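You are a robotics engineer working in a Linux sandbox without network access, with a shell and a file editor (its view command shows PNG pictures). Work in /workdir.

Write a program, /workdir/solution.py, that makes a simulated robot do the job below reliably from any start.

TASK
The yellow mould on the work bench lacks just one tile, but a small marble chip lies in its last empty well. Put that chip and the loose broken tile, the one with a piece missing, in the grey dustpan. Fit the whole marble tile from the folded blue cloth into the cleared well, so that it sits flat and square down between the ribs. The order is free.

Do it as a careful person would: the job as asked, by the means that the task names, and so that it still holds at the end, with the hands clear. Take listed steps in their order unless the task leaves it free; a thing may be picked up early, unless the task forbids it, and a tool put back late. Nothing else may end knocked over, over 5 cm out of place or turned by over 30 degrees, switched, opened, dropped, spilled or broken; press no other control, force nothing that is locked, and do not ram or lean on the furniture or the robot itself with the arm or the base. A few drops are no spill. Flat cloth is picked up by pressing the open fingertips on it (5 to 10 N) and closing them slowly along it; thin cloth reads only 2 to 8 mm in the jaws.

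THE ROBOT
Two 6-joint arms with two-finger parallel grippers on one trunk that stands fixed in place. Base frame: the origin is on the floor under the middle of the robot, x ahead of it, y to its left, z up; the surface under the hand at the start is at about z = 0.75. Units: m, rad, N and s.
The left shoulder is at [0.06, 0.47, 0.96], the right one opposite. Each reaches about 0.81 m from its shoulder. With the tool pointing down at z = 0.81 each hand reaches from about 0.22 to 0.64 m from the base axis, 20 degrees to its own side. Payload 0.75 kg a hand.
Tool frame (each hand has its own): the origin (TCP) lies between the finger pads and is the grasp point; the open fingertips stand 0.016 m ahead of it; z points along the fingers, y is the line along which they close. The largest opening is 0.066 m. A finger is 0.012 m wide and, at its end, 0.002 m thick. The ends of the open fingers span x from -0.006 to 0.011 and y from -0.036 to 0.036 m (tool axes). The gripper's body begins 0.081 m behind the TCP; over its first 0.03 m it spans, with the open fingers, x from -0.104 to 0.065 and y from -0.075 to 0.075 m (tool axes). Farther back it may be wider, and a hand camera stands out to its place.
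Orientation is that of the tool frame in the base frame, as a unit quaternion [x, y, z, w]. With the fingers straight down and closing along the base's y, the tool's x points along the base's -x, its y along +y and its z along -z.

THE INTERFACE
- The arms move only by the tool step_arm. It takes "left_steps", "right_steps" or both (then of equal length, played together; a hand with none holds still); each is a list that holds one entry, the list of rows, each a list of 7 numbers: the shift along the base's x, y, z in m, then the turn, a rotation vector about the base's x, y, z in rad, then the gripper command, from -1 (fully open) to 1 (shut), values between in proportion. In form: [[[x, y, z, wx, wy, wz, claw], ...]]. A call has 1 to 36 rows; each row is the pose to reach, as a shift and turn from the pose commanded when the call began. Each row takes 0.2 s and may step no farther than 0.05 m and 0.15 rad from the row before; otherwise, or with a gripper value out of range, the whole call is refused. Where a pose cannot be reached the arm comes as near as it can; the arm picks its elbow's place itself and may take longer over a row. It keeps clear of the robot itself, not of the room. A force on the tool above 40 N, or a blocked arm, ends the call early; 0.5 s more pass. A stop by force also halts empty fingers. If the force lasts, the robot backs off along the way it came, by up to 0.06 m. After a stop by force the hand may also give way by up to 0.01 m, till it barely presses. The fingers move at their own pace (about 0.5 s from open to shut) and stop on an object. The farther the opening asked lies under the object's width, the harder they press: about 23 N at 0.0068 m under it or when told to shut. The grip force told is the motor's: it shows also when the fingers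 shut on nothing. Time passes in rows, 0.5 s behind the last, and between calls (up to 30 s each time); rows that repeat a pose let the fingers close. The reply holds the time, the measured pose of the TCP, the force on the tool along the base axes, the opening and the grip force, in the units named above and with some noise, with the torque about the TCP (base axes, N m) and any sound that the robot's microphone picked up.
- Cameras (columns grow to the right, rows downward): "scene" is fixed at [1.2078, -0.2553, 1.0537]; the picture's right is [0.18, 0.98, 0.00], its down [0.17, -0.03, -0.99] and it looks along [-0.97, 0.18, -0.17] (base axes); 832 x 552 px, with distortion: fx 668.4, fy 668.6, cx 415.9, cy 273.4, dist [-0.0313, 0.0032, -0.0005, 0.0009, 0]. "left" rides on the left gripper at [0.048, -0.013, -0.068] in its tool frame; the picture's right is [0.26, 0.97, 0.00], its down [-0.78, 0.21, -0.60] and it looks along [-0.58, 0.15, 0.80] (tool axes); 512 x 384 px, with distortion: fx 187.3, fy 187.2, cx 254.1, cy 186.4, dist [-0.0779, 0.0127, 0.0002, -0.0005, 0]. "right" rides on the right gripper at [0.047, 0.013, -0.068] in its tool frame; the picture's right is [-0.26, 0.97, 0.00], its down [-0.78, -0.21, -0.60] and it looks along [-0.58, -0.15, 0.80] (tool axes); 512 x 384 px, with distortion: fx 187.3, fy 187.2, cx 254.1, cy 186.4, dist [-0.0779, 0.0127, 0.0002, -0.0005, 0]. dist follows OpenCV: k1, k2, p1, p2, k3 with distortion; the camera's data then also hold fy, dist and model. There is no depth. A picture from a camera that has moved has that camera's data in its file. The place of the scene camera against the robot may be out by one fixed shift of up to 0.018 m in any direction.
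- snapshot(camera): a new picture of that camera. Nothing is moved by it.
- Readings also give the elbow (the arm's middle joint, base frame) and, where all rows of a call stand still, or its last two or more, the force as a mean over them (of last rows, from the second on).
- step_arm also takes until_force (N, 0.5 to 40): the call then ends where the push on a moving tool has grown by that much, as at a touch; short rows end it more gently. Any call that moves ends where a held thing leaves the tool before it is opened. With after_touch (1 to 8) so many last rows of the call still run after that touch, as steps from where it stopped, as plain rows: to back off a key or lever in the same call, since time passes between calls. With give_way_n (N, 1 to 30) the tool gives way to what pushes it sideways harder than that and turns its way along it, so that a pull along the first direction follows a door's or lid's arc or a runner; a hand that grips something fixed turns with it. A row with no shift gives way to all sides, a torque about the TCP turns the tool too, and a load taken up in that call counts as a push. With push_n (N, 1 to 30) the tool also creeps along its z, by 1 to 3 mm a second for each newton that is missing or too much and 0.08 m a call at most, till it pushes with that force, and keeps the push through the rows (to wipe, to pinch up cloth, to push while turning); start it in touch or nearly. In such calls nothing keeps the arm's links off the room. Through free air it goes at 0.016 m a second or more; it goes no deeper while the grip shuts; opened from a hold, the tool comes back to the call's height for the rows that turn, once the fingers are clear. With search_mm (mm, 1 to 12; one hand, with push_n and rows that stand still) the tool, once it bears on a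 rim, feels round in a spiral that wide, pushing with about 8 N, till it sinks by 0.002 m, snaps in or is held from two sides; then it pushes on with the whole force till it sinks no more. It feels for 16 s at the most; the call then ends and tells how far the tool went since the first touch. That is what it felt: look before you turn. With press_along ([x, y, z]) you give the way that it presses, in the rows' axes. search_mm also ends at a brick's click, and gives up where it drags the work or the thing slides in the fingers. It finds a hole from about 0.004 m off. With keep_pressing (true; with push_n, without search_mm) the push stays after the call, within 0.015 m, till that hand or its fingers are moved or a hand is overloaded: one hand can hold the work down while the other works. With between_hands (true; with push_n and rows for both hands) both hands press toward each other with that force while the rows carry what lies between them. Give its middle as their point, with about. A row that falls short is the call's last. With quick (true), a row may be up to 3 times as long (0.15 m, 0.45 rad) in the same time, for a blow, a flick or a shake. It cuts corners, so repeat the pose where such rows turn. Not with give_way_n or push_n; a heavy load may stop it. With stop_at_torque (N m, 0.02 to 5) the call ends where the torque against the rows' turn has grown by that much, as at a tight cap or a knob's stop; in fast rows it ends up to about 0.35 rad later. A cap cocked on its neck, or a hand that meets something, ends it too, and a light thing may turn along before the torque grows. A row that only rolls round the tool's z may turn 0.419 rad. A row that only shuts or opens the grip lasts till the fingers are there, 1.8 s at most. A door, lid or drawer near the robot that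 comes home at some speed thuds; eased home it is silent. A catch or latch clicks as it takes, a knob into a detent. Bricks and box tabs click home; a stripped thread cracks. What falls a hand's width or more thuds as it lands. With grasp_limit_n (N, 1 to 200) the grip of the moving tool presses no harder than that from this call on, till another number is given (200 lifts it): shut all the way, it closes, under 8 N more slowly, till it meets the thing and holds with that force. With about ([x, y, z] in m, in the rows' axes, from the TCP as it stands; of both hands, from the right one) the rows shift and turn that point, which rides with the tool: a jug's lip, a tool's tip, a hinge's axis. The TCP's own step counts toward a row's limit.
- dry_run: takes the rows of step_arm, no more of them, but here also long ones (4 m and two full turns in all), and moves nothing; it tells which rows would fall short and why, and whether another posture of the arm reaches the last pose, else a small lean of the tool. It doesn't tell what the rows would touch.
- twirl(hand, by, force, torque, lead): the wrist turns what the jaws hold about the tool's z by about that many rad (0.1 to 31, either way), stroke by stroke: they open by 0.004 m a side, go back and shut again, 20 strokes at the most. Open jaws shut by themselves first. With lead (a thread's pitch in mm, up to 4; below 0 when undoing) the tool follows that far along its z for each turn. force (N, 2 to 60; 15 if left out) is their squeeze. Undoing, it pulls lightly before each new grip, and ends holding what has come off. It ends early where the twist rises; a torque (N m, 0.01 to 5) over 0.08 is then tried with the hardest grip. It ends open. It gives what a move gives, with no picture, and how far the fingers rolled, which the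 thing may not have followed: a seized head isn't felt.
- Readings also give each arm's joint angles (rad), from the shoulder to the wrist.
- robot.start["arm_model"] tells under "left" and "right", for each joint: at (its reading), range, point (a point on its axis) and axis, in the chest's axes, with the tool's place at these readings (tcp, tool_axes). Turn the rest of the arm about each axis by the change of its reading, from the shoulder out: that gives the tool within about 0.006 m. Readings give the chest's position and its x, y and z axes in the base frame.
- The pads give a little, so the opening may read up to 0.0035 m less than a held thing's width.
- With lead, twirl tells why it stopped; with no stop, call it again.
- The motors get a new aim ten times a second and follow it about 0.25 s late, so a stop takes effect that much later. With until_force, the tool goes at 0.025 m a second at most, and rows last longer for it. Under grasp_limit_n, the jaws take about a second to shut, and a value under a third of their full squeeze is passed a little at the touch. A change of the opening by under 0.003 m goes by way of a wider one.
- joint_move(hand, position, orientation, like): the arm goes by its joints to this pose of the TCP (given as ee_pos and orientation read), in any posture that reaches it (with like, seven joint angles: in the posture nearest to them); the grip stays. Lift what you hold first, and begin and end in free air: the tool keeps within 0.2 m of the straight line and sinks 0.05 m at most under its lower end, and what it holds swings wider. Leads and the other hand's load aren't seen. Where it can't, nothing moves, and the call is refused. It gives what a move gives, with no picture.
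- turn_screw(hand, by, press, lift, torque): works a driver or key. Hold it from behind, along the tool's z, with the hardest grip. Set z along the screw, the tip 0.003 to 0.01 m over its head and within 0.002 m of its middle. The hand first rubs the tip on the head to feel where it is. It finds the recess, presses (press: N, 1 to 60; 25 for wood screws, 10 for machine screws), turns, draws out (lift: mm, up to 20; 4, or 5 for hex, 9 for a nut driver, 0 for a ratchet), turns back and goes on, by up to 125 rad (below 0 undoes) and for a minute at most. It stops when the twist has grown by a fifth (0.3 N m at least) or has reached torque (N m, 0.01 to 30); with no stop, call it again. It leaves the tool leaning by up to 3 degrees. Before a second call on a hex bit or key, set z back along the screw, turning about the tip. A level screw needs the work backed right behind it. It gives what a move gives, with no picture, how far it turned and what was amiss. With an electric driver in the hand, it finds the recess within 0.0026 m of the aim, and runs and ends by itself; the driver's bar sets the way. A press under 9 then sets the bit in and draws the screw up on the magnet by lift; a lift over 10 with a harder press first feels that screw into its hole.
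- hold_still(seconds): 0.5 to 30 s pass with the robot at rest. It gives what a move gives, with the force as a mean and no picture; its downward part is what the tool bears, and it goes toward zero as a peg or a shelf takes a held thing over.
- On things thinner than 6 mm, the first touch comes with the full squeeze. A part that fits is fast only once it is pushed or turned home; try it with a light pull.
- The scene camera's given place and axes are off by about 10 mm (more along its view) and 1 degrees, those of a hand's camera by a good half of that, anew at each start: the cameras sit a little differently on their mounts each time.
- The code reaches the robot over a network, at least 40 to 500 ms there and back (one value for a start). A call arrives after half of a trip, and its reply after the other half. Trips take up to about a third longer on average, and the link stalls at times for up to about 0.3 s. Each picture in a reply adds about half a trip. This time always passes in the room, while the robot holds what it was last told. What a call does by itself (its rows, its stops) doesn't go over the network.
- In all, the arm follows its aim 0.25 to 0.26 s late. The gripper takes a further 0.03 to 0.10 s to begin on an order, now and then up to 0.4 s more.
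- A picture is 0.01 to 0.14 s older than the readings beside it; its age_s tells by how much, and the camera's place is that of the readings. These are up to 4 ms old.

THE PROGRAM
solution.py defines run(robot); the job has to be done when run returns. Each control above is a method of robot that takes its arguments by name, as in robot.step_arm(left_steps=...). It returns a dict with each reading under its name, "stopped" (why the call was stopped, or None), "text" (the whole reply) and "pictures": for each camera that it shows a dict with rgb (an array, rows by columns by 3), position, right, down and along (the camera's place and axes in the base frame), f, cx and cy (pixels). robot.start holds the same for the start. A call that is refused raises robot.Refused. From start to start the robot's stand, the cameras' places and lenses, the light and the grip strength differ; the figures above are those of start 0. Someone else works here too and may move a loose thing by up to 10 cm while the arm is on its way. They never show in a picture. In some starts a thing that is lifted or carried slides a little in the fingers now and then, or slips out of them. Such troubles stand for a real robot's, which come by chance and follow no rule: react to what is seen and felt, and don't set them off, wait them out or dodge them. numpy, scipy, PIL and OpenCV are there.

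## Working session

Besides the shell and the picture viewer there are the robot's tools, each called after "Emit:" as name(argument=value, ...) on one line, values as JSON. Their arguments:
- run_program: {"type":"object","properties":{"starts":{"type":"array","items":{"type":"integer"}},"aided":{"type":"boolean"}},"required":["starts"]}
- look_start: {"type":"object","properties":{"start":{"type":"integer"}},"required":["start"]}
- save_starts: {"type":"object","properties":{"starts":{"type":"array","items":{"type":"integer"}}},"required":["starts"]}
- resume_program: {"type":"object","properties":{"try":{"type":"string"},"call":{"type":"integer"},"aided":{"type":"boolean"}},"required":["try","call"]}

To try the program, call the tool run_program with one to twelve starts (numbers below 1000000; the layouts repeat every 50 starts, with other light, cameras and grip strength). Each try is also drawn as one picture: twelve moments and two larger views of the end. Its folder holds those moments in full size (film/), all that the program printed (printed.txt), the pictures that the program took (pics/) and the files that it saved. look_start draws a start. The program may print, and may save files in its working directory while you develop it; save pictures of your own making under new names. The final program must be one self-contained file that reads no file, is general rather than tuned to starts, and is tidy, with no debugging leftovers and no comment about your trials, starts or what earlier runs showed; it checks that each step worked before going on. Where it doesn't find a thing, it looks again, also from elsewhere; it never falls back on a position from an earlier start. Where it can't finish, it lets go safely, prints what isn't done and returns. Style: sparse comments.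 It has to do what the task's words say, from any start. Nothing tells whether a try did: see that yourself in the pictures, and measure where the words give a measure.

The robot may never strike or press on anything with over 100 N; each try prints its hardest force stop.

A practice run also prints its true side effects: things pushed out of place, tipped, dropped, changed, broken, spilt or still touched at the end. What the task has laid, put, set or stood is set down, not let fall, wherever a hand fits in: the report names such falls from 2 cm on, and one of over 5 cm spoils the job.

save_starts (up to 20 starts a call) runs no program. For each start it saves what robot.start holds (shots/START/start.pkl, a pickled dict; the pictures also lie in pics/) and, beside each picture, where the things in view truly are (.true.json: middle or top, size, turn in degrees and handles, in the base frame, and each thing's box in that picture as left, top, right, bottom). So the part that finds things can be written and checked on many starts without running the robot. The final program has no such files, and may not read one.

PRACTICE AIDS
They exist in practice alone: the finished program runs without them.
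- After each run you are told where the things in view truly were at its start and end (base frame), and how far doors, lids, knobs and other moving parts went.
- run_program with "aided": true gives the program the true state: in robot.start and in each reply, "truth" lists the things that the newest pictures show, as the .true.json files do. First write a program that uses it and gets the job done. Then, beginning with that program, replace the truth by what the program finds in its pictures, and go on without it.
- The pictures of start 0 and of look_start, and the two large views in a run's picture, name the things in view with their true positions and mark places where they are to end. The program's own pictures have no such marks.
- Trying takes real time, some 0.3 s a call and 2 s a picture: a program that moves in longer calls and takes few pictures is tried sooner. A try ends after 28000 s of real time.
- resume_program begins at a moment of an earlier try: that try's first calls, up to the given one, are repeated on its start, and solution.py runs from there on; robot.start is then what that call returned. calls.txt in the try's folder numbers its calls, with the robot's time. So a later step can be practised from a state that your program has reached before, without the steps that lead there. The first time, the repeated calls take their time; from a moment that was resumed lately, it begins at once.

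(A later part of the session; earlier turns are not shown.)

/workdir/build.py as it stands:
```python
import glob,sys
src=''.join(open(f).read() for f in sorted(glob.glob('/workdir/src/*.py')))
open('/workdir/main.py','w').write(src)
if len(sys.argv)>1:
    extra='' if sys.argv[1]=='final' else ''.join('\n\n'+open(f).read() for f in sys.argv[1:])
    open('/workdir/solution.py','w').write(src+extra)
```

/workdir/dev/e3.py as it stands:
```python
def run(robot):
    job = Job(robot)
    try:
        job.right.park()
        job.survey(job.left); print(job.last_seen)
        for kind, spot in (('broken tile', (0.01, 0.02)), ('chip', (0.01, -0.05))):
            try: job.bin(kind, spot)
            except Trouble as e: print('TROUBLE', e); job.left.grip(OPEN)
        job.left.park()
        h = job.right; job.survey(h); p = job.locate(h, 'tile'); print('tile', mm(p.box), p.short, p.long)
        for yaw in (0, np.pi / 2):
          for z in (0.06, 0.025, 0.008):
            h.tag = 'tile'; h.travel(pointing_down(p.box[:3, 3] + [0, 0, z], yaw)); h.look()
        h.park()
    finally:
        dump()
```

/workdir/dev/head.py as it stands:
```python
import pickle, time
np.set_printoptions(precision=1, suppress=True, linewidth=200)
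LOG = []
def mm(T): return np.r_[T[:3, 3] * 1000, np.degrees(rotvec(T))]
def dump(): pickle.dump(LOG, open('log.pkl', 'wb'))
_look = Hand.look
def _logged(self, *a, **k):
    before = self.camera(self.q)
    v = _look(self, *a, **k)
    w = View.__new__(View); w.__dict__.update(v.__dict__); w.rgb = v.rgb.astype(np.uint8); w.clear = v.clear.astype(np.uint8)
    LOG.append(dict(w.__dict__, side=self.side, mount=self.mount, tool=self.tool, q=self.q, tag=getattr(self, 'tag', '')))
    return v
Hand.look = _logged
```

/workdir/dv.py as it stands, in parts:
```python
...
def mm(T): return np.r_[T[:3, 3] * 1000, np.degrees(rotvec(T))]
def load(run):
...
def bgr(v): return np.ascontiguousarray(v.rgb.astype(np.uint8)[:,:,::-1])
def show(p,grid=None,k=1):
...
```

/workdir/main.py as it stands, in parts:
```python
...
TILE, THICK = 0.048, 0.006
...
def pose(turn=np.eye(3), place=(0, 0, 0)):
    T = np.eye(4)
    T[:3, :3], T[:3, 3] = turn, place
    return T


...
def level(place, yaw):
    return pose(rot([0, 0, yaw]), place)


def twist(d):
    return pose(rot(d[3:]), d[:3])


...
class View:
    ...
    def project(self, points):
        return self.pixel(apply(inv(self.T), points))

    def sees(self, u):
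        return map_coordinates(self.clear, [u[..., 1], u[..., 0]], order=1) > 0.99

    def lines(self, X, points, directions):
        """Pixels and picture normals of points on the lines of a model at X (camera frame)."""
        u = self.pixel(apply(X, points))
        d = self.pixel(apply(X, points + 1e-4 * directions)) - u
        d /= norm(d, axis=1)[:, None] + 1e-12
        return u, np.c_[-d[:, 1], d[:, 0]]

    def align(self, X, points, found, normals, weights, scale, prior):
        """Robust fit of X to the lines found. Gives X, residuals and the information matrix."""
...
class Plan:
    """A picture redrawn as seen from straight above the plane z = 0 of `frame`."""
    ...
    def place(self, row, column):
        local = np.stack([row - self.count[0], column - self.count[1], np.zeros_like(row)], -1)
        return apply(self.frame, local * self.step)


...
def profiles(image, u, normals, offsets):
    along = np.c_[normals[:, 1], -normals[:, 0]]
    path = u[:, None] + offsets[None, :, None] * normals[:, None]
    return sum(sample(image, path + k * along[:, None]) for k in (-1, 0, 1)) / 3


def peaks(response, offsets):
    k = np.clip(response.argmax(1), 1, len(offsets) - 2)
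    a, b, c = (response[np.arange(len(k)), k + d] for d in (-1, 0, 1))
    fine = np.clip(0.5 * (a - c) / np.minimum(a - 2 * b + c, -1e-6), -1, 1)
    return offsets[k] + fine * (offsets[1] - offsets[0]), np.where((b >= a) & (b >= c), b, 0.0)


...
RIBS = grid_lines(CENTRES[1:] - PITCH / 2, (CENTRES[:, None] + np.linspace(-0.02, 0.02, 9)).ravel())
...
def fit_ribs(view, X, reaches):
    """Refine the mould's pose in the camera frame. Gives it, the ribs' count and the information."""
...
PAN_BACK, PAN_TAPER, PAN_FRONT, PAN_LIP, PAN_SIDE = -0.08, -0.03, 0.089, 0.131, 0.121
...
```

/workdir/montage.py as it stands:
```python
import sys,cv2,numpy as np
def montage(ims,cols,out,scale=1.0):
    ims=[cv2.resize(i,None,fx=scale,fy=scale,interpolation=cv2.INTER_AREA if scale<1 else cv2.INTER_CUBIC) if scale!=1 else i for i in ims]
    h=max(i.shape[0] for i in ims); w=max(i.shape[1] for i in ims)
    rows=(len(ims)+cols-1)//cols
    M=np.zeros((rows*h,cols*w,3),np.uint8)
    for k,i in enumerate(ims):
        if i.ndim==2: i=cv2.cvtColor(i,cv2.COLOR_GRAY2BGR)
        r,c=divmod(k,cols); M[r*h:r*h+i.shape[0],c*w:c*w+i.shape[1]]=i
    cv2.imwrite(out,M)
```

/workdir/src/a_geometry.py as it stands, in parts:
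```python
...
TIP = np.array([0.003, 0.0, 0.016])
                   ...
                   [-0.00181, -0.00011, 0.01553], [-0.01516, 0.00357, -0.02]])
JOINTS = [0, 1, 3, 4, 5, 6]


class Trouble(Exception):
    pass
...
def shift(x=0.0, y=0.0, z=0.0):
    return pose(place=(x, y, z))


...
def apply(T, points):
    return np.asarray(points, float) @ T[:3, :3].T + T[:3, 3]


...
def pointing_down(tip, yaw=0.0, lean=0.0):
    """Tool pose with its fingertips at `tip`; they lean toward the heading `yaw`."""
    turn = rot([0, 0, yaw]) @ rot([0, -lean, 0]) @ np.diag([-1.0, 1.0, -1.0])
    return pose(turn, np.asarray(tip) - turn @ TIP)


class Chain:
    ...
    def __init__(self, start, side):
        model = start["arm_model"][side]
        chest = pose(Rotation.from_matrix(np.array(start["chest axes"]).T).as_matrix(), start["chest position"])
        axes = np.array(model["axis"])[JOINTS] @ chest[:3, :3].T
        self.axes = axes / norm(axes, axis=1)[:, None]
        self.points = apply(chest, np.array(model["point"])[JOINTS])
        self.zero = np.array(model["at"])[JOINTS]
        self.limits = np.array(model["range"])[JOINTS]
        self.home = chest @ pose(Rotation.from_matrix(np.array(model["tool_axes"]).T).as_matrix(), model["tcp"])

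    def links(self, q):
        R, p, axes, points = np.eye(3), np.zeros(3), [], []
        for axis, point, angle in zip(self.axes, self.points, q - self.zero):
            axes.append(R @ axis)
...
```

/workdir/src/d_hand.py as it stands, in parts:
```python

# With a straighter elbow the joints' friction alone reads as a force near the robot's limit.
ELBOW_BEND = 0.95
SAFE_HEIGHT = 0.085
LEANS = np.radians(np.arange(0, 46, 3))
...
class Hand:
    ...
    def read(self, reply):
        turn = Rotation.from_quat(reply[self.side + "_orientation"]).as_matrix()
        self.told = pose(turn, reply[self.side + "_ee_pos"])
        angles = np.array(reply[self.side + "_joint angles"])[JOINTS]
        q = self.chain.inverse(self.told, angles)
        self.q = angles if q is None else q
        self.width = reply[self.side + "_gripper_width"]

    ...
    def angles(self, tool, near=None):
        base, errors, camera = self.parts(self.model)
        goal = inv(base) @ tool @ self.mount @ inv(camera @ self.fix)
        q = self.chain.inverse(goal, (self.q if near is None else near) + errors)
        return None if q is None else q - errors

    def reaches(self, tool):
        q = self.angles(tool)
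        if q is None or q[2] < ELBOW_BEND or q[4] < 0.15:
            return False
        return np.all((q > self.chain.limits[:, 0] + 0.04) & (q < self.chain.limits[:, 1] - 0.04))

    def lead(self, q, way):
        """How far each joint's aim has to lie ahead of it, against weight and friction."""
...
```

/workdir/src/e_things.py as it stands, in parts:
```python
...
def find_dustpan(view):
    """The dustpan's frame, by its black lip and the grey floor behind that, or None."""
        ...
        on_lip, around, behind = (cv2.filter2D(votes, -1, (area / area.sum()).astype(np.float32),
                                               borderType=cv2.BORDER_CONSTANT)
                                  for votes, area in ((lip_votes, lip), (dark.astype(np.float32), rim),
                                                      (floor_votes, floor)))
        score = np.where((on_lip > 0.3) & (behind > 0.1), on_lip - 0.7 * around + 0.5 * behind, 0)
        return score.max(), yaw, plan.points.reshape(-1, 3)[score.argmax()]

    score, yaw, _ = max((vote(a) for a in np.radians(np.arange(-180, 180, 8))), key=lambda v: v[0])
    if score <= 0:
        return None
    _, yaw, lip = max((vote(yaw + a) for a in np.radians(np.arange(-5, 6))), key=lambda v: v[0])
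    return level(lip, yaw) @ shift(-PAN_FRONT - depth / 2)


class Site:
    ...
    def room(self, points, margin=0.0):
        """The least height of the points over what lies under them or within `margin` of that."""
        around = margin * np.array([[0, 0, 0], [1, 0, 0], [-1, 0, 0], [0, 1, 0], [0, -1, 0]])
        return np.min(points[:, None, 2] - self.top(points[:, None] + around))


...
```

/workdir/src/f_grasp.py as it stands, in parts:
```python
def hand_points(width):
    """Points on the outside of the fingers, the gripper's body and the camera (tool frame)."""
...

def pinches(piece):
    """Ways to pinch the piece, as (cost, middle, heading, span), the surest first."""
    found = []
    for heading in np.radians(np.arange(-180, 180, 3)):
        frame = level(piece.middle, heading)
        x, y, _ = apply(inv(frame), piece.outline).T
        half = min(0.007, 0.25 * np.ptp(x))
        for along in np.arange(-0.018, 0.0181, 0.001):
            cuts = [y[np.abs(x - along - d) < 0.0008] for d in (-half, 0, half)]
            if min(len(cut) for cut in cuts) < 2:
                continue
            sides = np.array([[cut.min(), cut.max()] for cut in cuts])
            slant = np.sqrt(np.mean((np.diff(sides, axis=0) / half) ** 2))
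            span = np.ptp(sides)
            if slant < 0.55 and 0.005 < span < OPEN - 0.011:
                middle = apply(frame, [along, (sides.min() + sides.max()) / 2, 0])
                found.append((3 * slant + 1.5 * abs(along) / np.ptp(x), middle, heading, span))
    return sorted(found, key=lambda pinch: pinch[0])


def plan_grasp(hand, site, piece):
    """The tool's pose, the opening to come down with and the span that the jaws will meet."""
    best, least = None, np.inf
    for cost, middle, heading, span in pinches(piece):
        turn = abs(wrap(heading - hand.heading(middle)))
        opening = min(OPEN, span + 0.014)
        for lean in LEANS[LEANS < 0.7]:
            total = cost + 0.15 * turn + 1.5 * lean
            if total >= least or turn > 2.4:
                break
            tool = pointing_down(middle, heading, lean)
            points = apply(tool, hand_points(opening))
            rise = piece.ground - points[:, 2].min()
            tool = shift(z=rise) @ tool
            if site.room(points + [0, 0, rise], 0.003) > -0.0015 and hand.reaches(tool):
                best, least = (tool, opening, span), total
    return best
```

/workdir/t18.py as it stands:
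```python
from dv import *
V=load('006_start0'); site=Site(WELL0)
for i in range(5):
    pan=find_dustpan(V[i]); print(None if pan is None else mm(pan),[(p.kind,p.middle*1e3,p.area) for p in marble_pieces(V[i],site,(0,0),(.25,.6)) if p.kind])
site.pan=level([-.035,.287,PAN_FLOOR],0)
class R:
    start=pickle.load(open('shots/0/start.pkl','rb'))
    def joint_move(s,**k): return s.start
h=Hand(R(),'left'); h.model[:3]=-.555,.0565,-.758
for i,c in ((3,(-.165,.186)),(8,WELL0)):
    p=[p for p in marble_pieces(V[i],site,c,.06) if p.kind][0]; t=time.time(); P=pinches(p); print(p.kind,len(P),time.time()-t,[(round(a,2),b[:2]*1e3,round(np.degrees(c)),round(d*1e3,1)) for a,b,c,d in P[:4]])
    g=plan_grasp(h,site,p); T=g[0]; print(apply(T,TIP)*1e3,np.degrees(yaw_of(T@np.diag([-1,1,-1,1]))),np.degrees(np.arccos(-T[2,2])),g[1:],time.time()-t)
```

```bash
cd /workdir && python3 - <<'E'
p='src/d_hand.py'; s=open(p).read()
s=s.replace('''    def reaches(self, tool):
        q = self.angles(tool)
        if q is None or q[2] < ELBOW_BEND or q[4] < 0.15:
            return False
''','''    def reaches(self, tool):
        if norm(apply(tool, self.chain.wrist) - self.shoulder) > self.chain.stretch + 0.012:
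            return False
        q = self.angles(tool)
        if q is None or q[2] < ELBOW_BEND or q[4] < 0.15:
            return False
''')
s=s.replace('''# With a straighter elbow the joints' friction alone reads as a force near the robot's limit.
ELBOW_BEND = 0.95
''','')
open(p,'w').write(s)
p='src/a_geometry.py'; s=open(p).read()
s=s.replace('''JOINTS = [0, 1, 3, 4, 5, 6]
''','''JOINTS = [0, 1, 3, 4, 5, 6]
# With a straighter elbow the joints' friction alone reads as a force near the robot's limit.
ELBOW_BEND = 0.95
''')
s=s.replace('''model["tcp"])

''','''model["tcp"])
        tool, _, points = self.links(np.array([0, 0, ELBOW_BEND, 0, 0, 0]))
        self.wrist, self.stretch = apply(inv(tool), points[4]), norm(points[4] - points[1])

''')
open(p,'w').write(s)
p='src/f_grasp.py'; s=open(p).read()
s=s.replace('''def pinches(piece):''','''def low_grasp(middle, heading, lean):
    """The pose in which the pads touch the ground and their lowest part lies beside `middle`."""
    tool = pointing_down(middle, heading, lean)
    pad = apply(tool, [TIP + [a * (0.0052 + 0.33 * h), 0, -h]
                       for a in np.linspace(-1, 1, 11) for h in np.arange(0, 0.008, 0.0005)])
    lowest = pad[:, 2].min()
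    centre = pad[pad[:, 2] < lowest + 0.004].mean(0)
    return shift(*middle - [centre[0], centre[1], lowest]) @ tool


def pinches(piece):''')
s=s.replace('''            tool = pointing_down(middle, heading, lean)
            points = apply(tool, hand_points(opening))
            rise = piece.ground - points[:, 2].min()
            tool = shift(z=rise) @ tool
            if site.room(points + [0, 0, rise], 0.003) > -0.0015 and hand.reaches(tool):
''','''            tool = low_grasp(middle, heading, lean)
            if hand.reaches(tool) and site.room(apply(tool, hand_points(opening)), 0.003) > -0.0015:
''').replace("1.5 * lean","2.5 * lean")
open(p,'w').write(s)
p='src/e_things.py'; s=open(p).read()
s=s.replace("    if score <= 0:\n","    print('score', score)\n    if score <= 0:\n")
open(p,'w').write(s)
E
python3 build.py && python3 t18.py && cat > t19.py <<'E'
from dv import *
for run in ('006_start0','006_start4'):
  V=load(run)
  for i in list(range(6))+[14,15,16]:
    pan=find_dustpan(V[i]); print('   ',run,i,None if pan is None else mm(pan))
E
python3 t19.py | paste - -
```

```text
score 0.9943769
[-36.8 290.5  -3.    0.    0.   -1. ] [('chip', array([-127.9,  -25.5,   -5. ]), 51.221057713919436)]
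score 1.105988
[-39.3 290.7  -3.    0.    0.   -1. ] [('broken tile', array([-164.2,  185.3,   -8. ]), 1205.9518930339254)]
score 0.8953386
[-40.9 291.7  -3.    0.    0.   -1. ] [('broken tile', array([-164.2,  185.3,   -8. ]), 1408.3219538931735)]
score 0.25003514
[-99.4 331.6  -3.    0.    0.   38. ] [('chip', array([-127.7,  -25.3,   -5. ]), 66.85399953652814), ('broken tile', array([-165.,  187.,   -8.]), 1499.2080107313814)]
score 0.0
None [('chip', array([-127.8,  -25.3,   -5. ]), 54.16159791008977)]
broken tile 1218 0.17218542098999023 [(np.float64(0.29), array([-174. ,  182.9]), 0, np.float64(46.7)), (np.float64(0.29), array([-174. ,  182.9]), -180, np.float64(46.7)), (np.float64(0.32), array([-175. ,  182.9]), 0, np.float64(46.7)), (np.float64(0.32), array([-175. ,  182.9]), -180, np.float64(46.7))]
[-174.   182.9   -8. ] 0.0 0.0 (np.float64(0.06066968967152474), np.float64(0.04666968967152474)) 0.4373455047607422
chip 430 0.07574033737182617 [(np.float64(0.33), array([-127.4,  -25.2]), 75, np.float64(8.8)), (np.float64(0.33), array([-127.4,  -25.2]), -105, np.float64(8.8)), (np.float64(0.34), array([-127.6,  -25.1]), 72, np.float64(8.9)), (np.float64(0.34), array([-127.6,  -25.1]), -108, np.float64(8.9))]
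[-124.3  -27.7   -2.2] -39.0 32.99999999999999 (np.float64(0.025580504730610812), np.float64(0.011580504730610813)) 1.3171377182006836
score 0.9943769	    006_start0 0 [-36.8 290.5  -3.    0.    0.   -1. ]
score 1.105988	    006_start0 1 [-39.3 290.7  -3.    0.    0.   -1. ]
score 0.8953386	    006_start0 2 [-40.9 291.7  -3.    0.    0.   -1. ]
score 0.25003514	    006_start0 3 [-99.4 331.6  -3.    0.    0.   38. ]
score 0.0	    006_start0 4 None
score 0.0	    006_start0 5 None
score 0.0	    006_start0 14 None
score 0.0	    006_start0 15 None
score 0.0	    006_start0 16 None
score 0.80210614	    006_start4 0 [-35.  287.5  -3.    0.    0.    1. ]
score 1.0851138	    006_start4 1 [-38.6 289.7  -3.    0.    0.   -1. ]
score 0.91289157	    006_start4 2 [-40.8 288.7  -3.    0.    0.   -1. ]
score 0.28564444	    006_start4 3 [-72.1 322.4  -3.    0.    0.   68. ]
score 0.0	    006_start4 4 None
score 0.0	    006_start4 5 None
score 0.0	    006_start4 14 None
score 0.0	    006_start4 15 None
score 0.0	    006_start4 16 None
```

```bash
cd /workdir && python3 - <<'E'
p='src/e_things.py'; s=open(p).read()
s=s.replace("    print('score', score)\n    if score <= 0:\n","    if score < 0.65:\n")
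open(p,'w').write(s)
E
python3 build.py dev/head.py dev/e3.py
```

```text
(no output)
```

Emit:
run_program(starts=[0,1], aided=true)

```text
start 0: the program crashed; ended at 50 s after 30 calls; force stops 0; side effects: broken tile is still touched; picture: runs/009_start0/film.png
truly, at the start (base frame, m): broken tile middle [0.395, 0.125, 0.753], turned -90.0 degrees; dustpan top [0.52, 0.23, 0.755], turned 0.0 degrees; marble chip middle [0.427, -0.082, 0.755], turned -90.0 degrees; marble tile middle [0.45, -0.46, 0.773], turned -90.0 degrees; first row third well top [0.427, -0.082, 0.753], turned 90.0 degrees; marble tile middle [0.427, -0.184, 0.756], turned -90.0 degrees; marble tile middle [0.478, -0.184, 0.756], turned -90.0 degrees; marble tile middle [0.427, -0.133, 0.756], turned -90.0 degrees; marble tile middle [0.478, -0.133, 0.756], turned 180.0 degrees; marble tile middle [0.53, -0.184, 0.756], turned 180.0 degrees; marble tile middle [0.529, -0.133, 0.756], turned -90.0 degrees; marble tile middle [0.478, -0.082, 0.756], turned -90.0 degrees; marble tile middle [0.58, -0.184, 0.756], turned 180.0 degrees; marble tile middle [0.427, -0.031, 0.756], turned -90.0 degrees; marble tile middle [0.529, -0.082, 0.756], turned -90.0 degrees; marble tile middle [0.581, -0.133, 0.756], turned 90.0 degrees
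truly, at the end (base frame, m): broken tile middle [0.395, 0.125, 0.771], turned -90.0 degrees; dustpan top [0.52, 0.23, 0.755], turned 0.0 degrees; marble chip middle [0.427, -0.082, 0.755], turned -90.0 degrees; marble tile middle [0.45, -0.46, 0.773], turned -90.0 degrees; first row third well top [0.427, -0.082, 0.753], turned 90.0 degrees; marble tile middle [0.427, 0.071, 0.756], turned 180.0 degrees; marble tile middle [0.478, 0.071, 0.756], turned 90.0 degrees; marble tile middle [0.427, 0.02, 0.756], turned 90.0 degrees; marble tile middle [0.479, 0.02, 0.756], turned 90.0 degrees; marble tile middle [0.53, 0.071, 0.756], turned 0.0 degrees; marble tile middle [0.427, -0.031, 0.756], turned -90.0 degrees; dustpan middle [0.482, 0.23, 0.782], turned 0.0 degrees; marble tile middle [0.53, 0.02, 0.756], turned 180.0 degrees; marble tile middle [0.478, -0.031, 0.756], turned 180.0 degrees; marble tile middle [0.58, 0.071, 0.756], turned 180.0 degrees; marble tile middle [0.53, -0.031, 0.756], turned 0.0 degrees
truly, parts that move: kitchen scale tare button slides from 0 (shut) to 2 (open) mm: -0 at the start, -0 to -0 on the way, -0 at the end
{'chip': array([-0.1, -0. ,  0. ]), 'broken tile': array([-0.2,  0.2, -0. ])}
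pan [-38.6 287.4  -3.    0.    0.   -1. ]
broken tile grasp [-168.6  181.5    8.     0.   180.     0. ] 0.061220751693974326 0.04722075169397433 [-163.6  185.7   -8. ] 1625.0006234135944
   down [-0.4 -0.5 -0.7  0.2 -0.1 -0.1] 0.7043324849700765
   seen [-0.4  1.3 -1.   0.1 -0.3 -0.2] 1.0396253965283369
   width 0.047
Traceback (most recent call last):
  File "solution.py", line 944, in run
    try: job.bin(kind, spot)
         ~~~~~~~^^^^^^^^^^^^
  File "solution.py", line 917, in bin
    self.carry_to_pan(hand, load, spot)
    ~~~~~~~~~~~~~~~~~^^^^^^^^^^^^^^^^^^
  File "solution.py", line 891, in carry_to_pan
    corners = [(x, y)] + [(x, outside)] * (x < PAN_BACK and abs(y) < abs(outside))
                         ~~~~~~~~~~~~~~~^~~~~~~~~~~~~~~~~~~~~~~~~~~~~~~~~~~~~~~~~~
TypeError: can't multiply sequence by non-int of type 'numpy.bool'

start 1: the program crashed; ended at 54 s after 31 calls; force stops 0; side effects: broken tile is still touched; picture: runs/009_start1/film.png
truly, at the start (base frame, m): broken tile middle [0.295, 0.225, 0.753], turned -90.0 degrees; dustpan top [0.42, 0.33, 0.755], turned 0.0 degrees; marble chip middle [0.328, 0.018, 0.755], turned -90.0 degrees; marble tile middle [0.35, -0.36, 0.773], turned -90.0 degrees; first row third well top [0.328, 0.018, 0.753], turned 90.0 degrees; dustpan middle [0.382, 0.33, 0.782], turned 0.0 degrees; marble tile middle [0.378, 0.171, 0.756], turned 90.0 degrees; marble tile middle [0.43, 0.171, 0.756], turned 0.0 degrees; marble tile middle [0.327, 0.171, 0.756], turned 180.0 degrees; marble tile middle [0.327, -0.084, 0.756], turned -90.0 degrees; marble tile middle [0.48, 0.171, 0.756], turned 180.0 degrees; marble tile middle [0.378, -0.084, 0.756], turned -90.0 degrees; marble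 tile middle [0.327, -0.033, 0.756], turned -90.0 degrees; marble tile middle [0.379, -0.033, 0.756], turned 180.0 degrees; marble tile middle [0.43, -0.084, 0.756], turned 180.0 degrees; marble tile middle [0.379, 0.12, 0.756], turned 90.0 degrees
truly, at the end (base frame, m): broken tile middle [0.294, 0.226, 0.769], turned -90.0 degrees; dustpan top [0.42, 0.33, 0.755], turned 0.0 degrees; marble chip middle [0.328, 0.018, 0.755], turned -90.0 degrees; marble tile middle [0.35, -0.36, 0.773], turned -90.0 degrees; first row third well top [0.328, 0.018, 0.753], turned 90.0 degrees; marble tile middle [0.327, 0.171, 0.756], turned 180.0 degrees; marble tile middle [0.378, 0.171, 0.756], turned 90.0 degrees; marble tile middle [0.327, 0.12, 0.756], turned 90.0 degrees; marble tile middle [0.379, 0.12, 0.756], turned 90.0 degrees; marble tile middle [0.43, 0.171, 0.756], turned 0.0 degrees; marble tile middle [0.328, 0.069, 0.756], turned -90.0 degrees; dustpan middle [0.382, 0.33, 0.782], turned 0.0 degrees; marble tile middle [0.43, 0.12, 0.756], turned 180.0 degrees; marble tile middle [0.379, 0.069, 0.756], turned 180.0 degrees; marble tile middle [0.48, 0.171, 0.756], turned 180.0 degrees; marble tile middle [0.43, 0.069, 0.756], turned 0.0 degrees
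{'chip': array([-0.1, -0. ,  0. ]), 'broken tile': array([-0.2,  0.2, -0. ])}
pan [-36.4 283.9  -3.    0.    0.    1. ]
broken tile grasp [-169.3  181.7    8.     0.   180.     0. ] 0.06091942000269622 0.04691942000269622 [-163.3  185.8   -8. ] 1595.141535785282
   down [ 0.1 -0.3  0.4  0.1  0.2  0.2] -0.37986564076339036
   seen [-0.   0.9 -0.7 -0.1 -0.1  0. ] 0.749998610141283
   width 0.0468
Traceback (most recent call last):
  File "solution.py", line 944, in run
    try: job.bin(kind, spot)
         ~~~~~~~^^^^^^^^^^^^
  File "solution.py", line 917, in bin
    self.carry_to_pan(hand, load, spot)
    ~~~~~~~~~~~~~~~~~^^^^^^^^^^^^^^^^^^
  File "solution.py", line 891, in carry_to_pan
    corners = [(x, y)] + [(x, outside)] * (x < PAN_BACK and abs(y) < abs(outside))
                         ~~~~~~~~~~~~~~~^~~~~~~~~~~~~~~~~~~~~~~~~~~~~~~~~~~~~~~~~~
TypeError: can't multiply sequence by non-int of type 'numpy.bool'
```

```bash
cd /workdir && python3 - <<'E'
p='src/h_job.py'; s=open(p).read()
s=s.replace('''        corners = [(x, y)] + [(x, outside)] * (x < PAN_BACK and abs(y) < abs(outside))
''','''        corners = [(x, y), (x, outside)] if x < PAN_BACK and abs(y) < abs(outside) else [(x, y)]
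''')
open(p,'w').write(s)
E
python3 build.py dev/head.py dev/e3.py
```

```text
(no output)
```

Emit:
run_program(starts=[0,1], aided=true)

```text
start 0: the program ran to its end; ended at 180 s after 99 calls; force stops 0; side effects: none; picture: runs/010_start0/film.png
truly, at the start (base frame, m): broken tile middle [0.395, 0.125, 0.753], turned -90.0 degrees; dustpan top [0.52, 0.23, 0.755], turned 0.0 degrees; marble chip middle [0.427, -0.082, 0.755], turned -90.0 degrees; marble tile middle [0.45, -0.46, 0.773], turned -90.0 degrees; first row third well top [0.427, -0.082, 0.753], turned 90.0 degrees; marble tile middle [0.427, -0.184, 0.756], turned -90.0 degrees; marble tile middle [0.478, -0.184, 0.756], turned -90.0 degrees; marble tile middle [0.427, -0.133, 0.756], turned -90.0 degrees; marble tile middle [0.478, -0.133, 0.756], turned 180.0 degrees; marble tile middle [0.53, -0.184, 0.756], turned 180.0 degrees; marble tile middle [0.529, -0.133, 0.756], turned -90.0 degrees; marble tile middle [0.478, -0.082, 0.756], turned -90.0 degrees; marble tile middle [0.58, -0.184, 0.756], turned 180.0 degrees; marble tile middle [0.427, -0.031, 0.756], turned -90.0 degrees; marble tile middle [0.529, -0.082, 0.756], turned -90.0 degrees; marble tile middle [0.581, -0.133, 0.756], turned 90.0 degrees
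truly, at the end (base frame, m): broken tile middle [0.541, 0.247, 0.757], turned -115.0 degrees; dustpan top [0.52, 0.23, 0.755], turned 0.0 degrees; marble chip middle [0.518, 0.186, 0.756], turned -15.0 degrees; marble tile middle [0.45, -0.46, 0.773], turned -90.0 degrees; first row third well top [0.427, -0.082, 0.753], turned 90.0 degrees; folded cleaning cloth middle [0.45, -0.49, 0.76], turned -90.0 degrees; marble tile middle [0.427, -0.184, 0.756], turned -90.0 degrees; marble tile middle [0.478, -0.184, 0.756], turned -90.0 degrees; dustpan middle [0.482, 0.23, 0.782], turned 0.0 degrees; marble tile middle [0.427, -0.133, 0.756], turned -90.0 degrees; marble tile middle [0.53, -0.184, 0.756], turned 180.0 degrees; marble tile middle [0.478, -0.133, 0.756], turned 180.0 degrees; kitchen scale tare button middle [0.634, -0.355, 0.769], slid to -0.0 (shut 0.0, open 0.002); marble tile middle [0.529, -0.133, 0.756], turned -90.0 degrees; marble tile middle [0.58, -0.184, 0.756], turned 180.0 degrees; marble tile middle [0.427, 0.071, 0.756], turned 180.0 degrees
truly, parts that move: kitchen scale tare button slides from 0 (shut) to 2 (open) mm: -0 at the start, -0 to -0 on the way, -0 at the end
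{'chip': array([-0.1, -0. ,  0. ]), 'broken tile': array([-0.2,  0.2, -0. ])}
pan [-35.2 288.5  -3.    0.    0.    1. ]
broken tile grasp [-169.   182.5    8.     0.   180.     0. ] 0.061157911967102616 0.04715791196710262 [-163.   186.5   -8. ] 1632.6214823225746
   down [-0.4 -0.1 -0.7 -0.1 -0.1 -0. ] 0.7241452949213155
   seen [-0.2  0.5 -0.9 -0.1 -0.1 -0.1] 0.9244352378724695
   width 0.047
   rises [10.5 11.5 11.5 11.5 11.5 11.5 17.  25.  25.8 25.8 26.7 26.5 26.3 23.7 21.2 26.7 23.6 22.2 27.  32.2 35.5 38.1 40.8 40.2 35.8 27.8 19.8 11.8  8.1  7.6  7.6  7.6  7.6]
broken tile now [18.7 21.   0. ] 1611.0000056177378
pan [-36.8 290.7  -3.    0.    0.   -1. ]
chip grasp [-127.4  -22.9   12.8  100.3  111.4  -32.6] 0.022419957438835625 0.008419957438835626 [-127.2  -25.4   -5. ] 97.82963405361807
   down [ 0.6 -0.7 -0.3  0.1  0.3  0. ] -0.11997213557270528
   seen [ 0.1 -1.6 -0.7  0.2  0.3 -0.1] 0.4903747589327448
   width 0.0064
   rises [14.2 14.5 14.5 14.6 14.8 14.9 14.9 14.9 22.2 22.2 22.2 22.2 22.2 22.2 24.  32.  34.5 34.6 32.2 24.2 16.2 11.7 11.8 11.9 12. ]
chip now [  0.2 -47.1   0. ] 55.500003814697266
tile [-104.7 -402.6   18.     0.     0.     0. ] 0.048250914 0.048250943

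start 1: the program ran to its end; ended at 179 s after 94 calls; force stops 0; side effects: none; picture: runs/010_start1/film.png
truly, at the start (base frame, m): broken tile middle [0.295, 0.225, 0.753], turned -90.0 degrees; dustpan top [0.42, 0.33, 0.755], turned 0.0 degrees; marble chip middle [0.328, 0.018, 0.755], turned -90.0 degrees; marble tile middle [0.35, -0.36, 0.773], turned -90.0 degrees; first row third well top [0.328, 0.018, 0.753], turned 90.0 degrees; dustpan middle [0.382, 0.33, 0.782], turned 0.0 degrees; marble tile middle [0.378, 0.171, 0.756], turned 90.0 degrees; marble tile middle [0.43, 0.171, 0.756], turned 0.0 degrees; marble tile middle [0.327, 0.171, 0.756], turned 180.0 degrees; marble tile middle [0.327, -0.084, 0.756], turned -90.0 degrees; marble tile middle [0.48, 0.171, 0.756], turned 180.0 degrees; marble tile middle [0.378, -0.084, 0.756], turned -90.0 degrees; marble tile middle [0.327, -0.033, 0.756], turned -90.0 degrees; marble tile middle [0.379, -0.033, 0.756], turned 180.0 degrees; marble tile middle [0.43, -0.084, 0.756], turned 180.0 degrees; marble tile middle [0.379, 0.12, 0.756], turned 90.0 degrees
truly, at the end (base frame, m): broken tile middle [0.437, 0.353, 0.757], turned -107.0 degrees; dustpan top [0.421, 0.331, 0.755], turned 0.0 degrees; marble chip middle [0.43, 0.282, 0.756], turned -16.0 degrees; marble tile middle [0.35, -0.36, 0.773], turned -90.0 degrees; first row third well top [0.328, 0.017, 0.753], turned 90.0 degrees; folded cleaning cloth middle [0.35, -0.39, 0.76], turned -90.0 degrees; dustpan middle [0.383, 0.331, 0.782], turned 0.0 degrees; marble tile middle [0.328, 0.17, 0.756], turned -180.0 degrees; marble tile middle [0.379, 0.17, 0.756], turned 90.0 degrees; marble tile middle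 [0.43, 0.17, 0.756], turned 0.0 degrees; kitchen scale tare button middle [0.534, -0.255, 0.769], slid to -0.0 (shut 0.0, open 0.002); marble tile middle [0.481, 0.171, 0.756], turned -180.0 degrees; marble tile middle [0.328, 0.119, 0.756], turned 90.0 degrees; marble tile middle [0.379, 0.119, 0.756], turned 90.0 degrees; marble tile middle [0.43, 0.119, 0.756], turned -180.0 degrees; mosaic sample board middle [0.595, -0.405, 0.756], turned -90.0 degrees
truly, parts that move: kitchen scale tare button slides from 0 (shut) to 2 (open) mm: -0 at the start, -0 to -0 on the way, -0 at the end
{'chip': array([-0.1, -0. ,  0. ]), 'broken tile': array([-0.2,  0.2, -0. ])}
pan [-37.4 290.1  -3.    0.    0.   -1. ]
broken tile grasp [-167.7  181.9    8.     4.7  179.9    0. ] 0.06228562045186399 0.04828562045186399 [-163.4  186.3   -8. ] 1612.73854972946
   down [-0.7 -0.7  0.   0.2 -0.4  0.1] -0.019174690770413366
   seen [-1.  -0.9  0.4  0.1 -0.5  0.2] -0.3864114472895176
   width 0.0472
   rises [54.8 54.8 46.8 38.8 30.8 22.8 25.  25.  25.  25.  24.1 20.  15.9 11.7 11.  11.  12.5 20.5 28.5 31.6 34.1 36.2 36.1 33.1 25.1 17.1  9.1  7.   7.   7.   7.   7. ]
broken tile now [15.3 23.6  0. ] 1599.5000707954168
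pan [-37.1 286.3  -3.    0.    0.    1. ]
chip grasp [-128.2  -27.1   11.   142.8  109.6    0. ] 0.02143083077382947 0.007430830773829472 [-127.8  -25.1   -5. ] 75.8140692264933
   down [ 0.3 -0.1 -0.7 -0.  -0.2 -0.1] 0.7027943003838009
   seen [-0.  -1.2 -0.2 -0.  -0.3 -0. ] 0.18816418385902978
   width 0.007
   rises [11.1 11.1 11.  11.  11.  11.  11.  11.  11.  11.  11.  11.  11.  12.8 20.8 28.8 32.4 32.7 30.4 22.4 14.4  7.   7.   7.   7. ]
chip now [ 10.6 -46.8   0. ] 59.0
tile [-105.2 -401.9   18.     0.     0.     0. ] 0.048206568 0.04913357
```

```bash
cd /workdir && ls runs/010_start1 runs/010_start1/pics | head -30 && cat > t20.py <<'E'
from dv import *
V=load('010_start1')
print(len(V),[(i,v.side[0],np.round(apply(v.tool,TIP)*1e3).astype(int).tolist()) for i,v in enumerate(V)])
montage([bgr(V[i]) for i in (7,8,9,10,11,12,15,16,17)],3,'tmp/z.png',0.8)
E
python3 t20.py
```

```text
runs/010_start1:
calls.txt
film
film.png
log.pkl
pics
printed.txt
solution.py

runs/010_start1/pics:
000_left.json
000_left.png
000_right.json
000_right.png
000_scene.json
000_scene.png
006_left.json
006_left.png
008_left.json
008_left.png
011_left.json
011_left.png
013_left.json
013_left.png
016_left.json
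016_left.png
018_left.json
018_left.png
022_left.json
022_left.png
32 [(0, 'l', [-80, 118, 202]), (1, 'l', [-80, 270, 188]), (2, 'l', [-146, 199, 129]), (3, 'l', [-114, 108, 111]), (4, 'l', [-111, 21, 109]), (5, 'l', [-165, 186, 104]), (6, 'l', [2, 295, 168]), (7, 'l', [-171, 179, 17]), (8, 'l', [-170, 181, -8]), (9, 'l', [-170, 182, 8]), (10, 'l', [-28, 311, 6]), (11, 'l', [-30, 312, 107]), (12, 'l', [-128, -25, 110]), (13, 'l', [3, 290, 168]), (14, 'l', [-132, -27, 21]), (15, 'l', [-128, -25, 20]), (16, 'l', [-129, -24, -5]), (17, 'l', [-129, -25, 14]), (18, 'l', [-25, 238, 6]), (19, 'l', [-28, 238, 107]), (20, 'r', [-81, -120, 198]), (21, 'r', [-80, -271, 192]), (22, 'r', [-148, -201, 130]), (23, 'r', [-113, -108, 109]), (24, 'r', [-116, -30, 110]), (25, 'r', [-106, -403, 124]), (26, 'r', [-106, -403, 77]), (27, 'r', [-105, -402, 43]), (28, 'r', [-104, -401, 26]), (29, 'r', [-105, -401, 78]), (30, 'r', [-105, -403, 40]), (31, 'r', [-103, -402, 28])]
```

View /workdir/tmp/z.png

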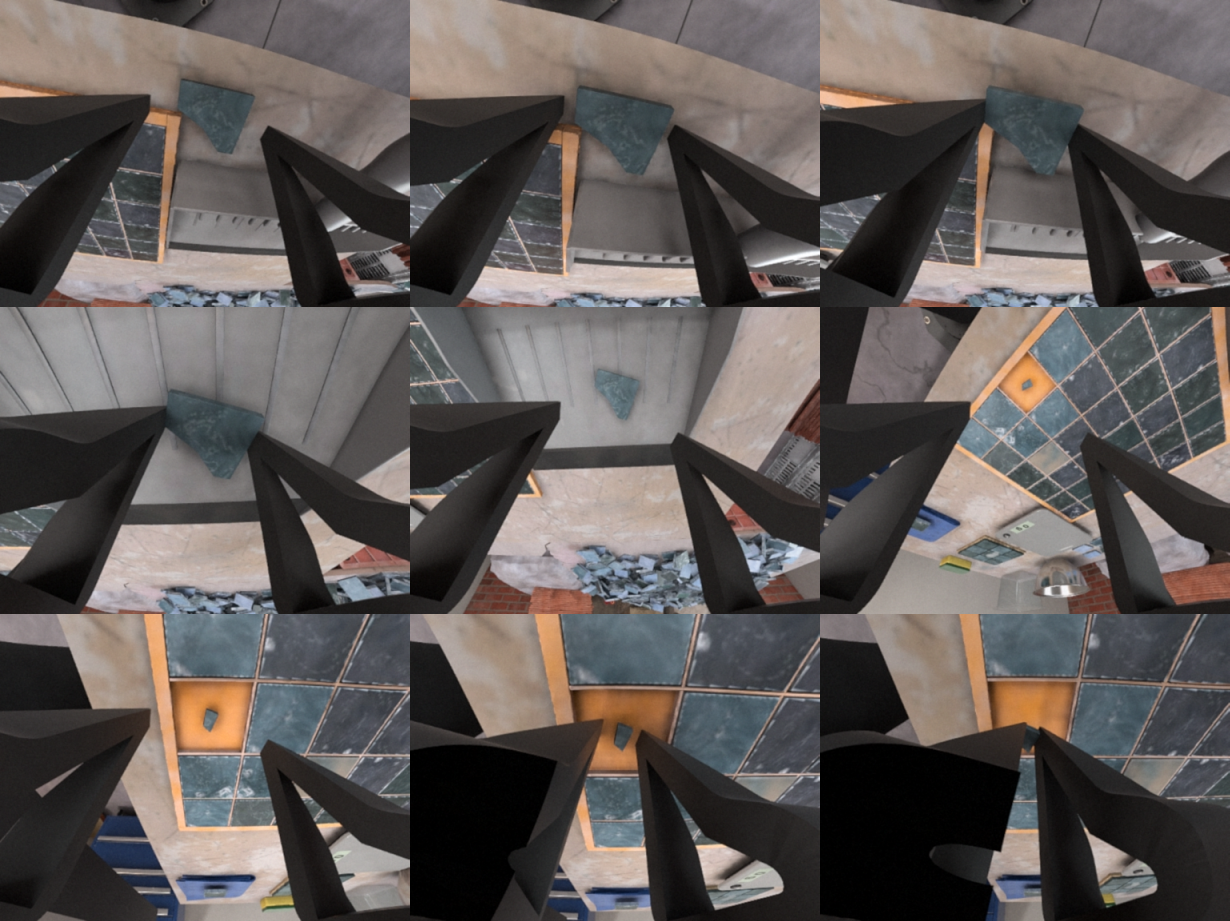

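```bash
cd /workdir && cat > t21.py <<'E'
from dv import *
ims=[]
for run in ('010_start0','010_start1'):
    V=[v for v in load(run) if v.tag=='tile']
    for v in (V[1],V[2],V[5]):
        u=v.project(np.array([-.105,-.4035,.018])); x,y=int(u[0]),int(max(u[1],65)); print(v.on_mould,v.T[:3,3]*1e3)
        ims.append(cv2.resize(bgr(v)[y-65:y+65,x-80:x+80],None,fx=2.5,fy=2.5,interpolation=cv2.INTER_CUBIC))
montage(ims,3,'tmp/z.png')
E
python3 t21.py
```

```text
False [-145.4 -391.9  126.6]
False [-145.1 -393.3  110.1]
True [-115.  -443.9  107.1]
False [-148.7 -387.8  125. ]
False [-148.  -387.5  108.1]
False [-117.  -445.3  109.9]
```

View /workdir/tmp/z.png

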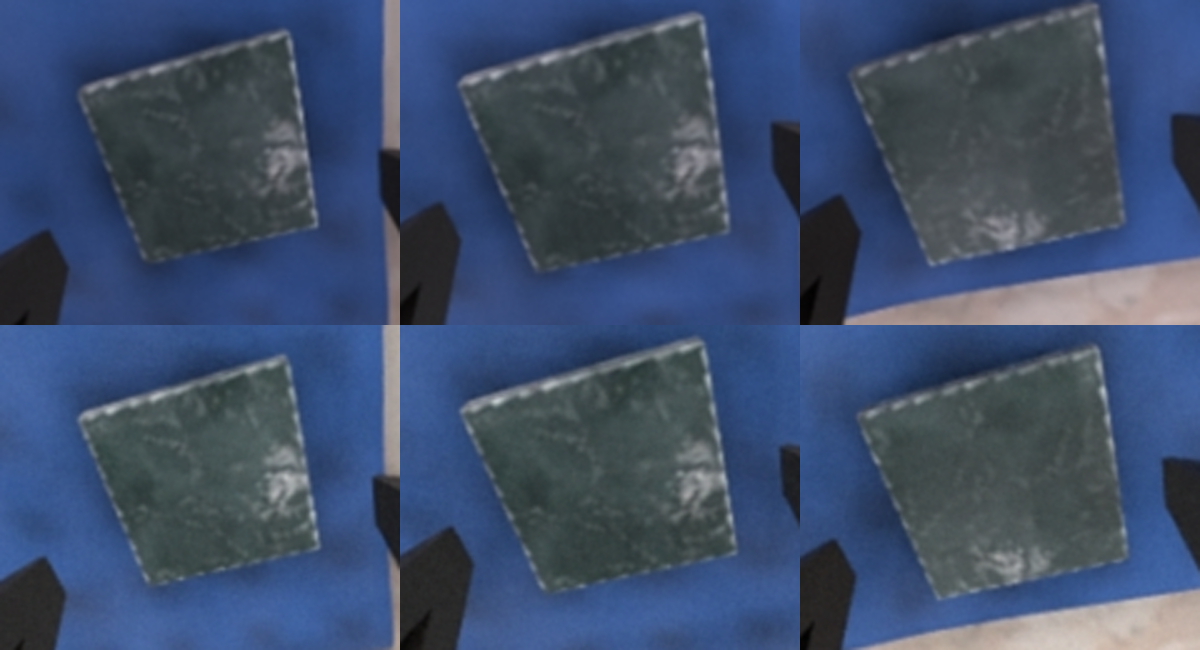

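```bash
cd /workdir && cat > src/g_tile.py <<'E'


SQUARE = TILE / 2 * np.array([[1, 1, 0], [-1, 1, 0], [-1, -1, 0], [1, -1, 0]])
UNDERSIDE = SQUARE - [0, 0, THICK]
LYING = np.array([0.01, 0.01, 0.01, 0.003, 0.003, 0.1])
LOOSE = np.array([0.01, 0.01, 0.01, 0.2, 0.2, 0.1])


def fit_edges(view, top, spread):
    """The pose of the whole tile's top, from its outline against a coloured ground, or None."""
    X = inv(view.T) @ top
    prior = X, spread
    colours = [view.rgb[..., k] - view.rgb[..., 1] for k in (0, 2)]
    points, directions = [], []
    for a, b in zip(SQUARE, np.roll(SQUARE, -1, 0)):
        side_shows = (inv(X)[:3, 3] - a) @ (a + b) > 0
        points.append(np.linspace(a, b, 34)[3:-3] - [0, 0, THICK * side_shows])
        directions.append(np.tile((b - a) / TILE, (28, 1)))
    points, directions = np.vstack(points), np.vstack(directions)
    for reach in (8, 5, 3, 2):
        u, normals = view.lines(X, points, directions)
        offsets = np.arange(-reach - 3, reach + 3.01, 0.25)
        chroma = np.stack([profiles(colour, u, normals, offsets) for colour in colours], -1)
        change = chroma[:, -8:].mean(1) - chroma[:, :8].mean(1)
        contrast = norm(change, axis=1)
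        ramp = gaussian_filter1d((chroma * change[:, None]).sum(-1), 4, order=1)
        offset, step = peaks(ramp[:, 12:-12], offsets[12:-12])
        found = u + offset[:, None] * normals
        good = view.sees(found + 3 * normals) & view.sees(found - 3 * normals) & (contrast > 12) & (step > 0)
        X, residual, _ = view.align(X, points, found, normals, 1.0 * good, reach / 3, prior)
    per_side = (good & (np.abs(residual) < 0.7)).reshape(4, -1).sum(1)
    return view.T @ X if per_side.min() >= 8 and per_side.sum() >= 60 else None


def grain(view, frame, half, size):
    """The marble's pattern in a plane, at about that size (m), and where it is seen."""
    plan = Plan(view, frame, half, min(size, 0.001) / 1.2)
    grey, seen = np.log(plan.rgb.mean(2) + 30), plan.seen.astype(np.float32)
    fine, coarse = (cv2.GaussianBlur(grey * seen, (0, 0), s / plan.step)
                    / (cv2.GaussianBlur(seen, (0, 0), s / plan.step) + 1e-3) for s in (size, 4 * size))
    return (fine - coarse) * seen, plan


class Face:
    """The whole tile's own pattern, to follow it where its outline doesn't show."""
    HALF = TILE / 2 - 0.002

    def __init__(self, view, top):
        self.patterns = {size: grain(view, top, self.HALF, size) for size in (0.001, 0.0005)}

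    def fit(self, view, top, spread=LOOSE):
        """Refine the pose of the top. Gives it and the match (1 at best)."""
        for size, (known, plan) in self.patterns.items():
            use = plan.seen & grain(view, top, self.HALF, size)[1].seen
            if use.mean() < 0.4:
                return top, 0.0
            known = known[use] / norm(known[use])

            def residuals(d):
                pattern = grain(view, top @ twist(d), self.HALF, size)[0][use]
                return np.r_[100 * (pattern / (norm(pattern) + 1e-9) - known), d / spread]

            d, steps = np.zeros(6), np.diag([1.5e-4] * 3 + [6e-3] * 3)
            for _ in range(6):
                J = np.stack([(residuals(d + e) - residuals(d - e)) / (2 * e.sum()) for e in steps], 1)
                d -= np.linalg.lstsq(J, residuals(d), rcond=None)[0]
            match = 1 - norm(residuals(d)[:-6] / 100) ** 2 / 2
            top = top @ twist(d)
        return top, match

    def find(self, view, guess, reach, turn):
        """Search within `reach` (m) and `turn` (rad) of the guess. Gives the top's pose, or None."""
        known, tries = self.patterns[0.001][0], []
        for yaw in np.linspace(-turn, turn, 2 * int(turn / 0.07) + 1):
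            pattern, plan = grain(view, guess @ level((0, 0, 0), yaw), reach + self.HALF, 0.001)
            score = cv2.matchTemplate(pattern, known, cv2.TM_CCOEFF_NORMED)
            row, column = np.array(np.unravel_index(score.argmax(), score.shape)) + len(known) // 2
            tries.append((score.max(), pose(plan.frame[:3, :3], plan.place(row, column))))
        tries.sort(key=lambda t: -t[0])
        top, match = max((self.fit(view, T) for _, T in tries[:2]), key=lambda t: t[1])
        return top if match > 0.6 else None
E
python3 build.py && cat > t22.py <<'E'
from dv import *
np.set_printoptions(precision=2)
for run in ('010_start0','010_start1'):
    V=[v for v in load(run) if v.tag=='tile']; g=level([-.103,-.401,.02],.03)
    tops=[fit_edges(v,g,LYING) for v in V]; face=Face(V[2],tops[2])
    for v,T in zip(V,tops):
        t=time.time(); F=face.find(v,g,.008,.1); t=time.time()-t
        print(run,mm(T),'loose',mm(fit_edges(v,g,LOOSE))[2:],'face',mm(F),'%.2f %.1fs'%(face.fit(v,F)[1],t))
E
python3 t22.py
```

```text
010_start0 [-104.62 -402.65   17.49   -0.01    0.01   -0.04] loose [17.66 -0.48  1.01 -0.14] face [-104.38 -402.67   16.53   -0.04   -0.32    0.05] 0.98 0.6s
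010_start0 [-104.51 -402.51   17.22   -0.01    0.03   -0.02] loose [17.52 -0.09  1.38 -0.09] face [-104.44 -402.6    17.02   -0.21    0.09   -0.  ] 0.99 0.6s
010_start0 [-104.4  -402.54   17.04   -0.01    0.05    0.02] loose [17.23 -0.18  1.02 -0.04] face [-104.4  -402.54   17.04   -0.01    0.05    0.02] 1.00 0.6s
010_start0 [-105.   -404.64   15.97   -0.01   -0.     -0.04] loose [16.25 -1.51 -0.12 -0.08] face [-105.05 -404.38   15.37   -0.49    0.22   -0.04] 0.97 0.6s
010_start0 [-105.05 -403.04   17.21   -0.02   -0.01    0.04] loose [17.37 -0.96 -0.25 -0.02] face [-105.07 -402.89   16.96   -0.07    0.21    0.04] 0.97 0.6sTraceback (most recent call last):
  File "/workdir/t22.py", line 8, in <module>
    print(run,mm(T),'loose',mm(fit_edges(v,g,LOOSE))[2:],'face',mm(F),'%.2f %.1fs'%(face.fit(v,F)[1],t))
              ~~^^^
  File "/workdir/dv.py", line 6, in mm
    def mm(T): return np.r_[T[:3, 3] * 1000, np.degrees(rotvec(T))]
                            ~^^^^^^^
TypeError: 'NoneType' object is not subscriptable
```

```bash
cd /workdir && cat > t23.py <<'E'
from dv import *
import main,re
np.set_printoptions(precision=2)
src=open('src/g_tile.py').read().replace("    return view.T @ X if per_side","    print(per_side,np.median(contrast.reshape(4,-1),1),np.median(residual.reshape(4,-1),1),residual.reshape(4,-1).std(1))\n    return view.T @ X if per_side")
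exec(src,main.__dict__)
for run in ('010_start0','010_start1'):
    V=[v for v in load(run) if v.tag=='tile']; g=level([-.103,-.401,.02],.03)
    for v in V[2::3]: T=main.fit_edges(v,g,LYING); print('   ',None if T is None else mm(T))
E
python3 t23.py
```

```text
[28 28 28 28] [43.29 37.26 38.16 45.46] [ 0.14 -0.13  0.16 -0.21] [0.09 0.13 0.1  0.07]
    [-104.4  -402.54   17.04   -0.01    0.05    0.02]
[19 23  0 24] [67.99 48.74  0.91 33.59] [ 0.07 -0.01 -0.18  0.01] [0.64 0.45 1.37 0.62]
    None
[28 28 28 28] [45.57 37.87 46.54 51.6 ] [ 0.07 -0.11  0.13 -0.16] [0.13 0.13 0.12 0.1 ]
    [-104.91 -401.63   17.83   -0.02    0.04   -0.13]
[28 28 21 28] [54.22 50.66 32.3  40.99] [-0.24  0.16 -0.27  0.2 ] [0.06 0.12 0.41 0.15]
    [-105.47 -402.06   17.94   -0.06   -0.02   -0.28]
```

```bash
cd /workdir && cat > t24.py <<'E'
from dv import *
V=[v for v in load('010_start0') if v.tag=='tile']; ims=[]
for v in V[4:6]:
    im=bgr(v); u=v.project(apply(level([-.105,-.4035,.018],0),SQUARE)); cv2.polylines(im,[np.int32(u*8)],True,(0,0,255),1,cv2.LINE_AA,3)
    for p in v.project(RIBS[0]): cv2.circle(im,tuple(np.int32(p)),0,(0,255,0))
    ims.append(im); print(mm(v.tool),v.on_mould,mm(inv(v.T)@v.told)[3:], fit_ribs(v,inv(v.T),(3,2))[1])
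montage(ims,2,'tmp/z.png',1.2)
E
python3 t24.py
```

```text
[-104.2 -397.8   59.8 -127.3  126.9    0.6] False [-1.7 -3.2  6. ] 54
[-105.1 -399.9   39.   127.4 -126.9    0.2] True [-1.9 -3.1  6.2] 49
```

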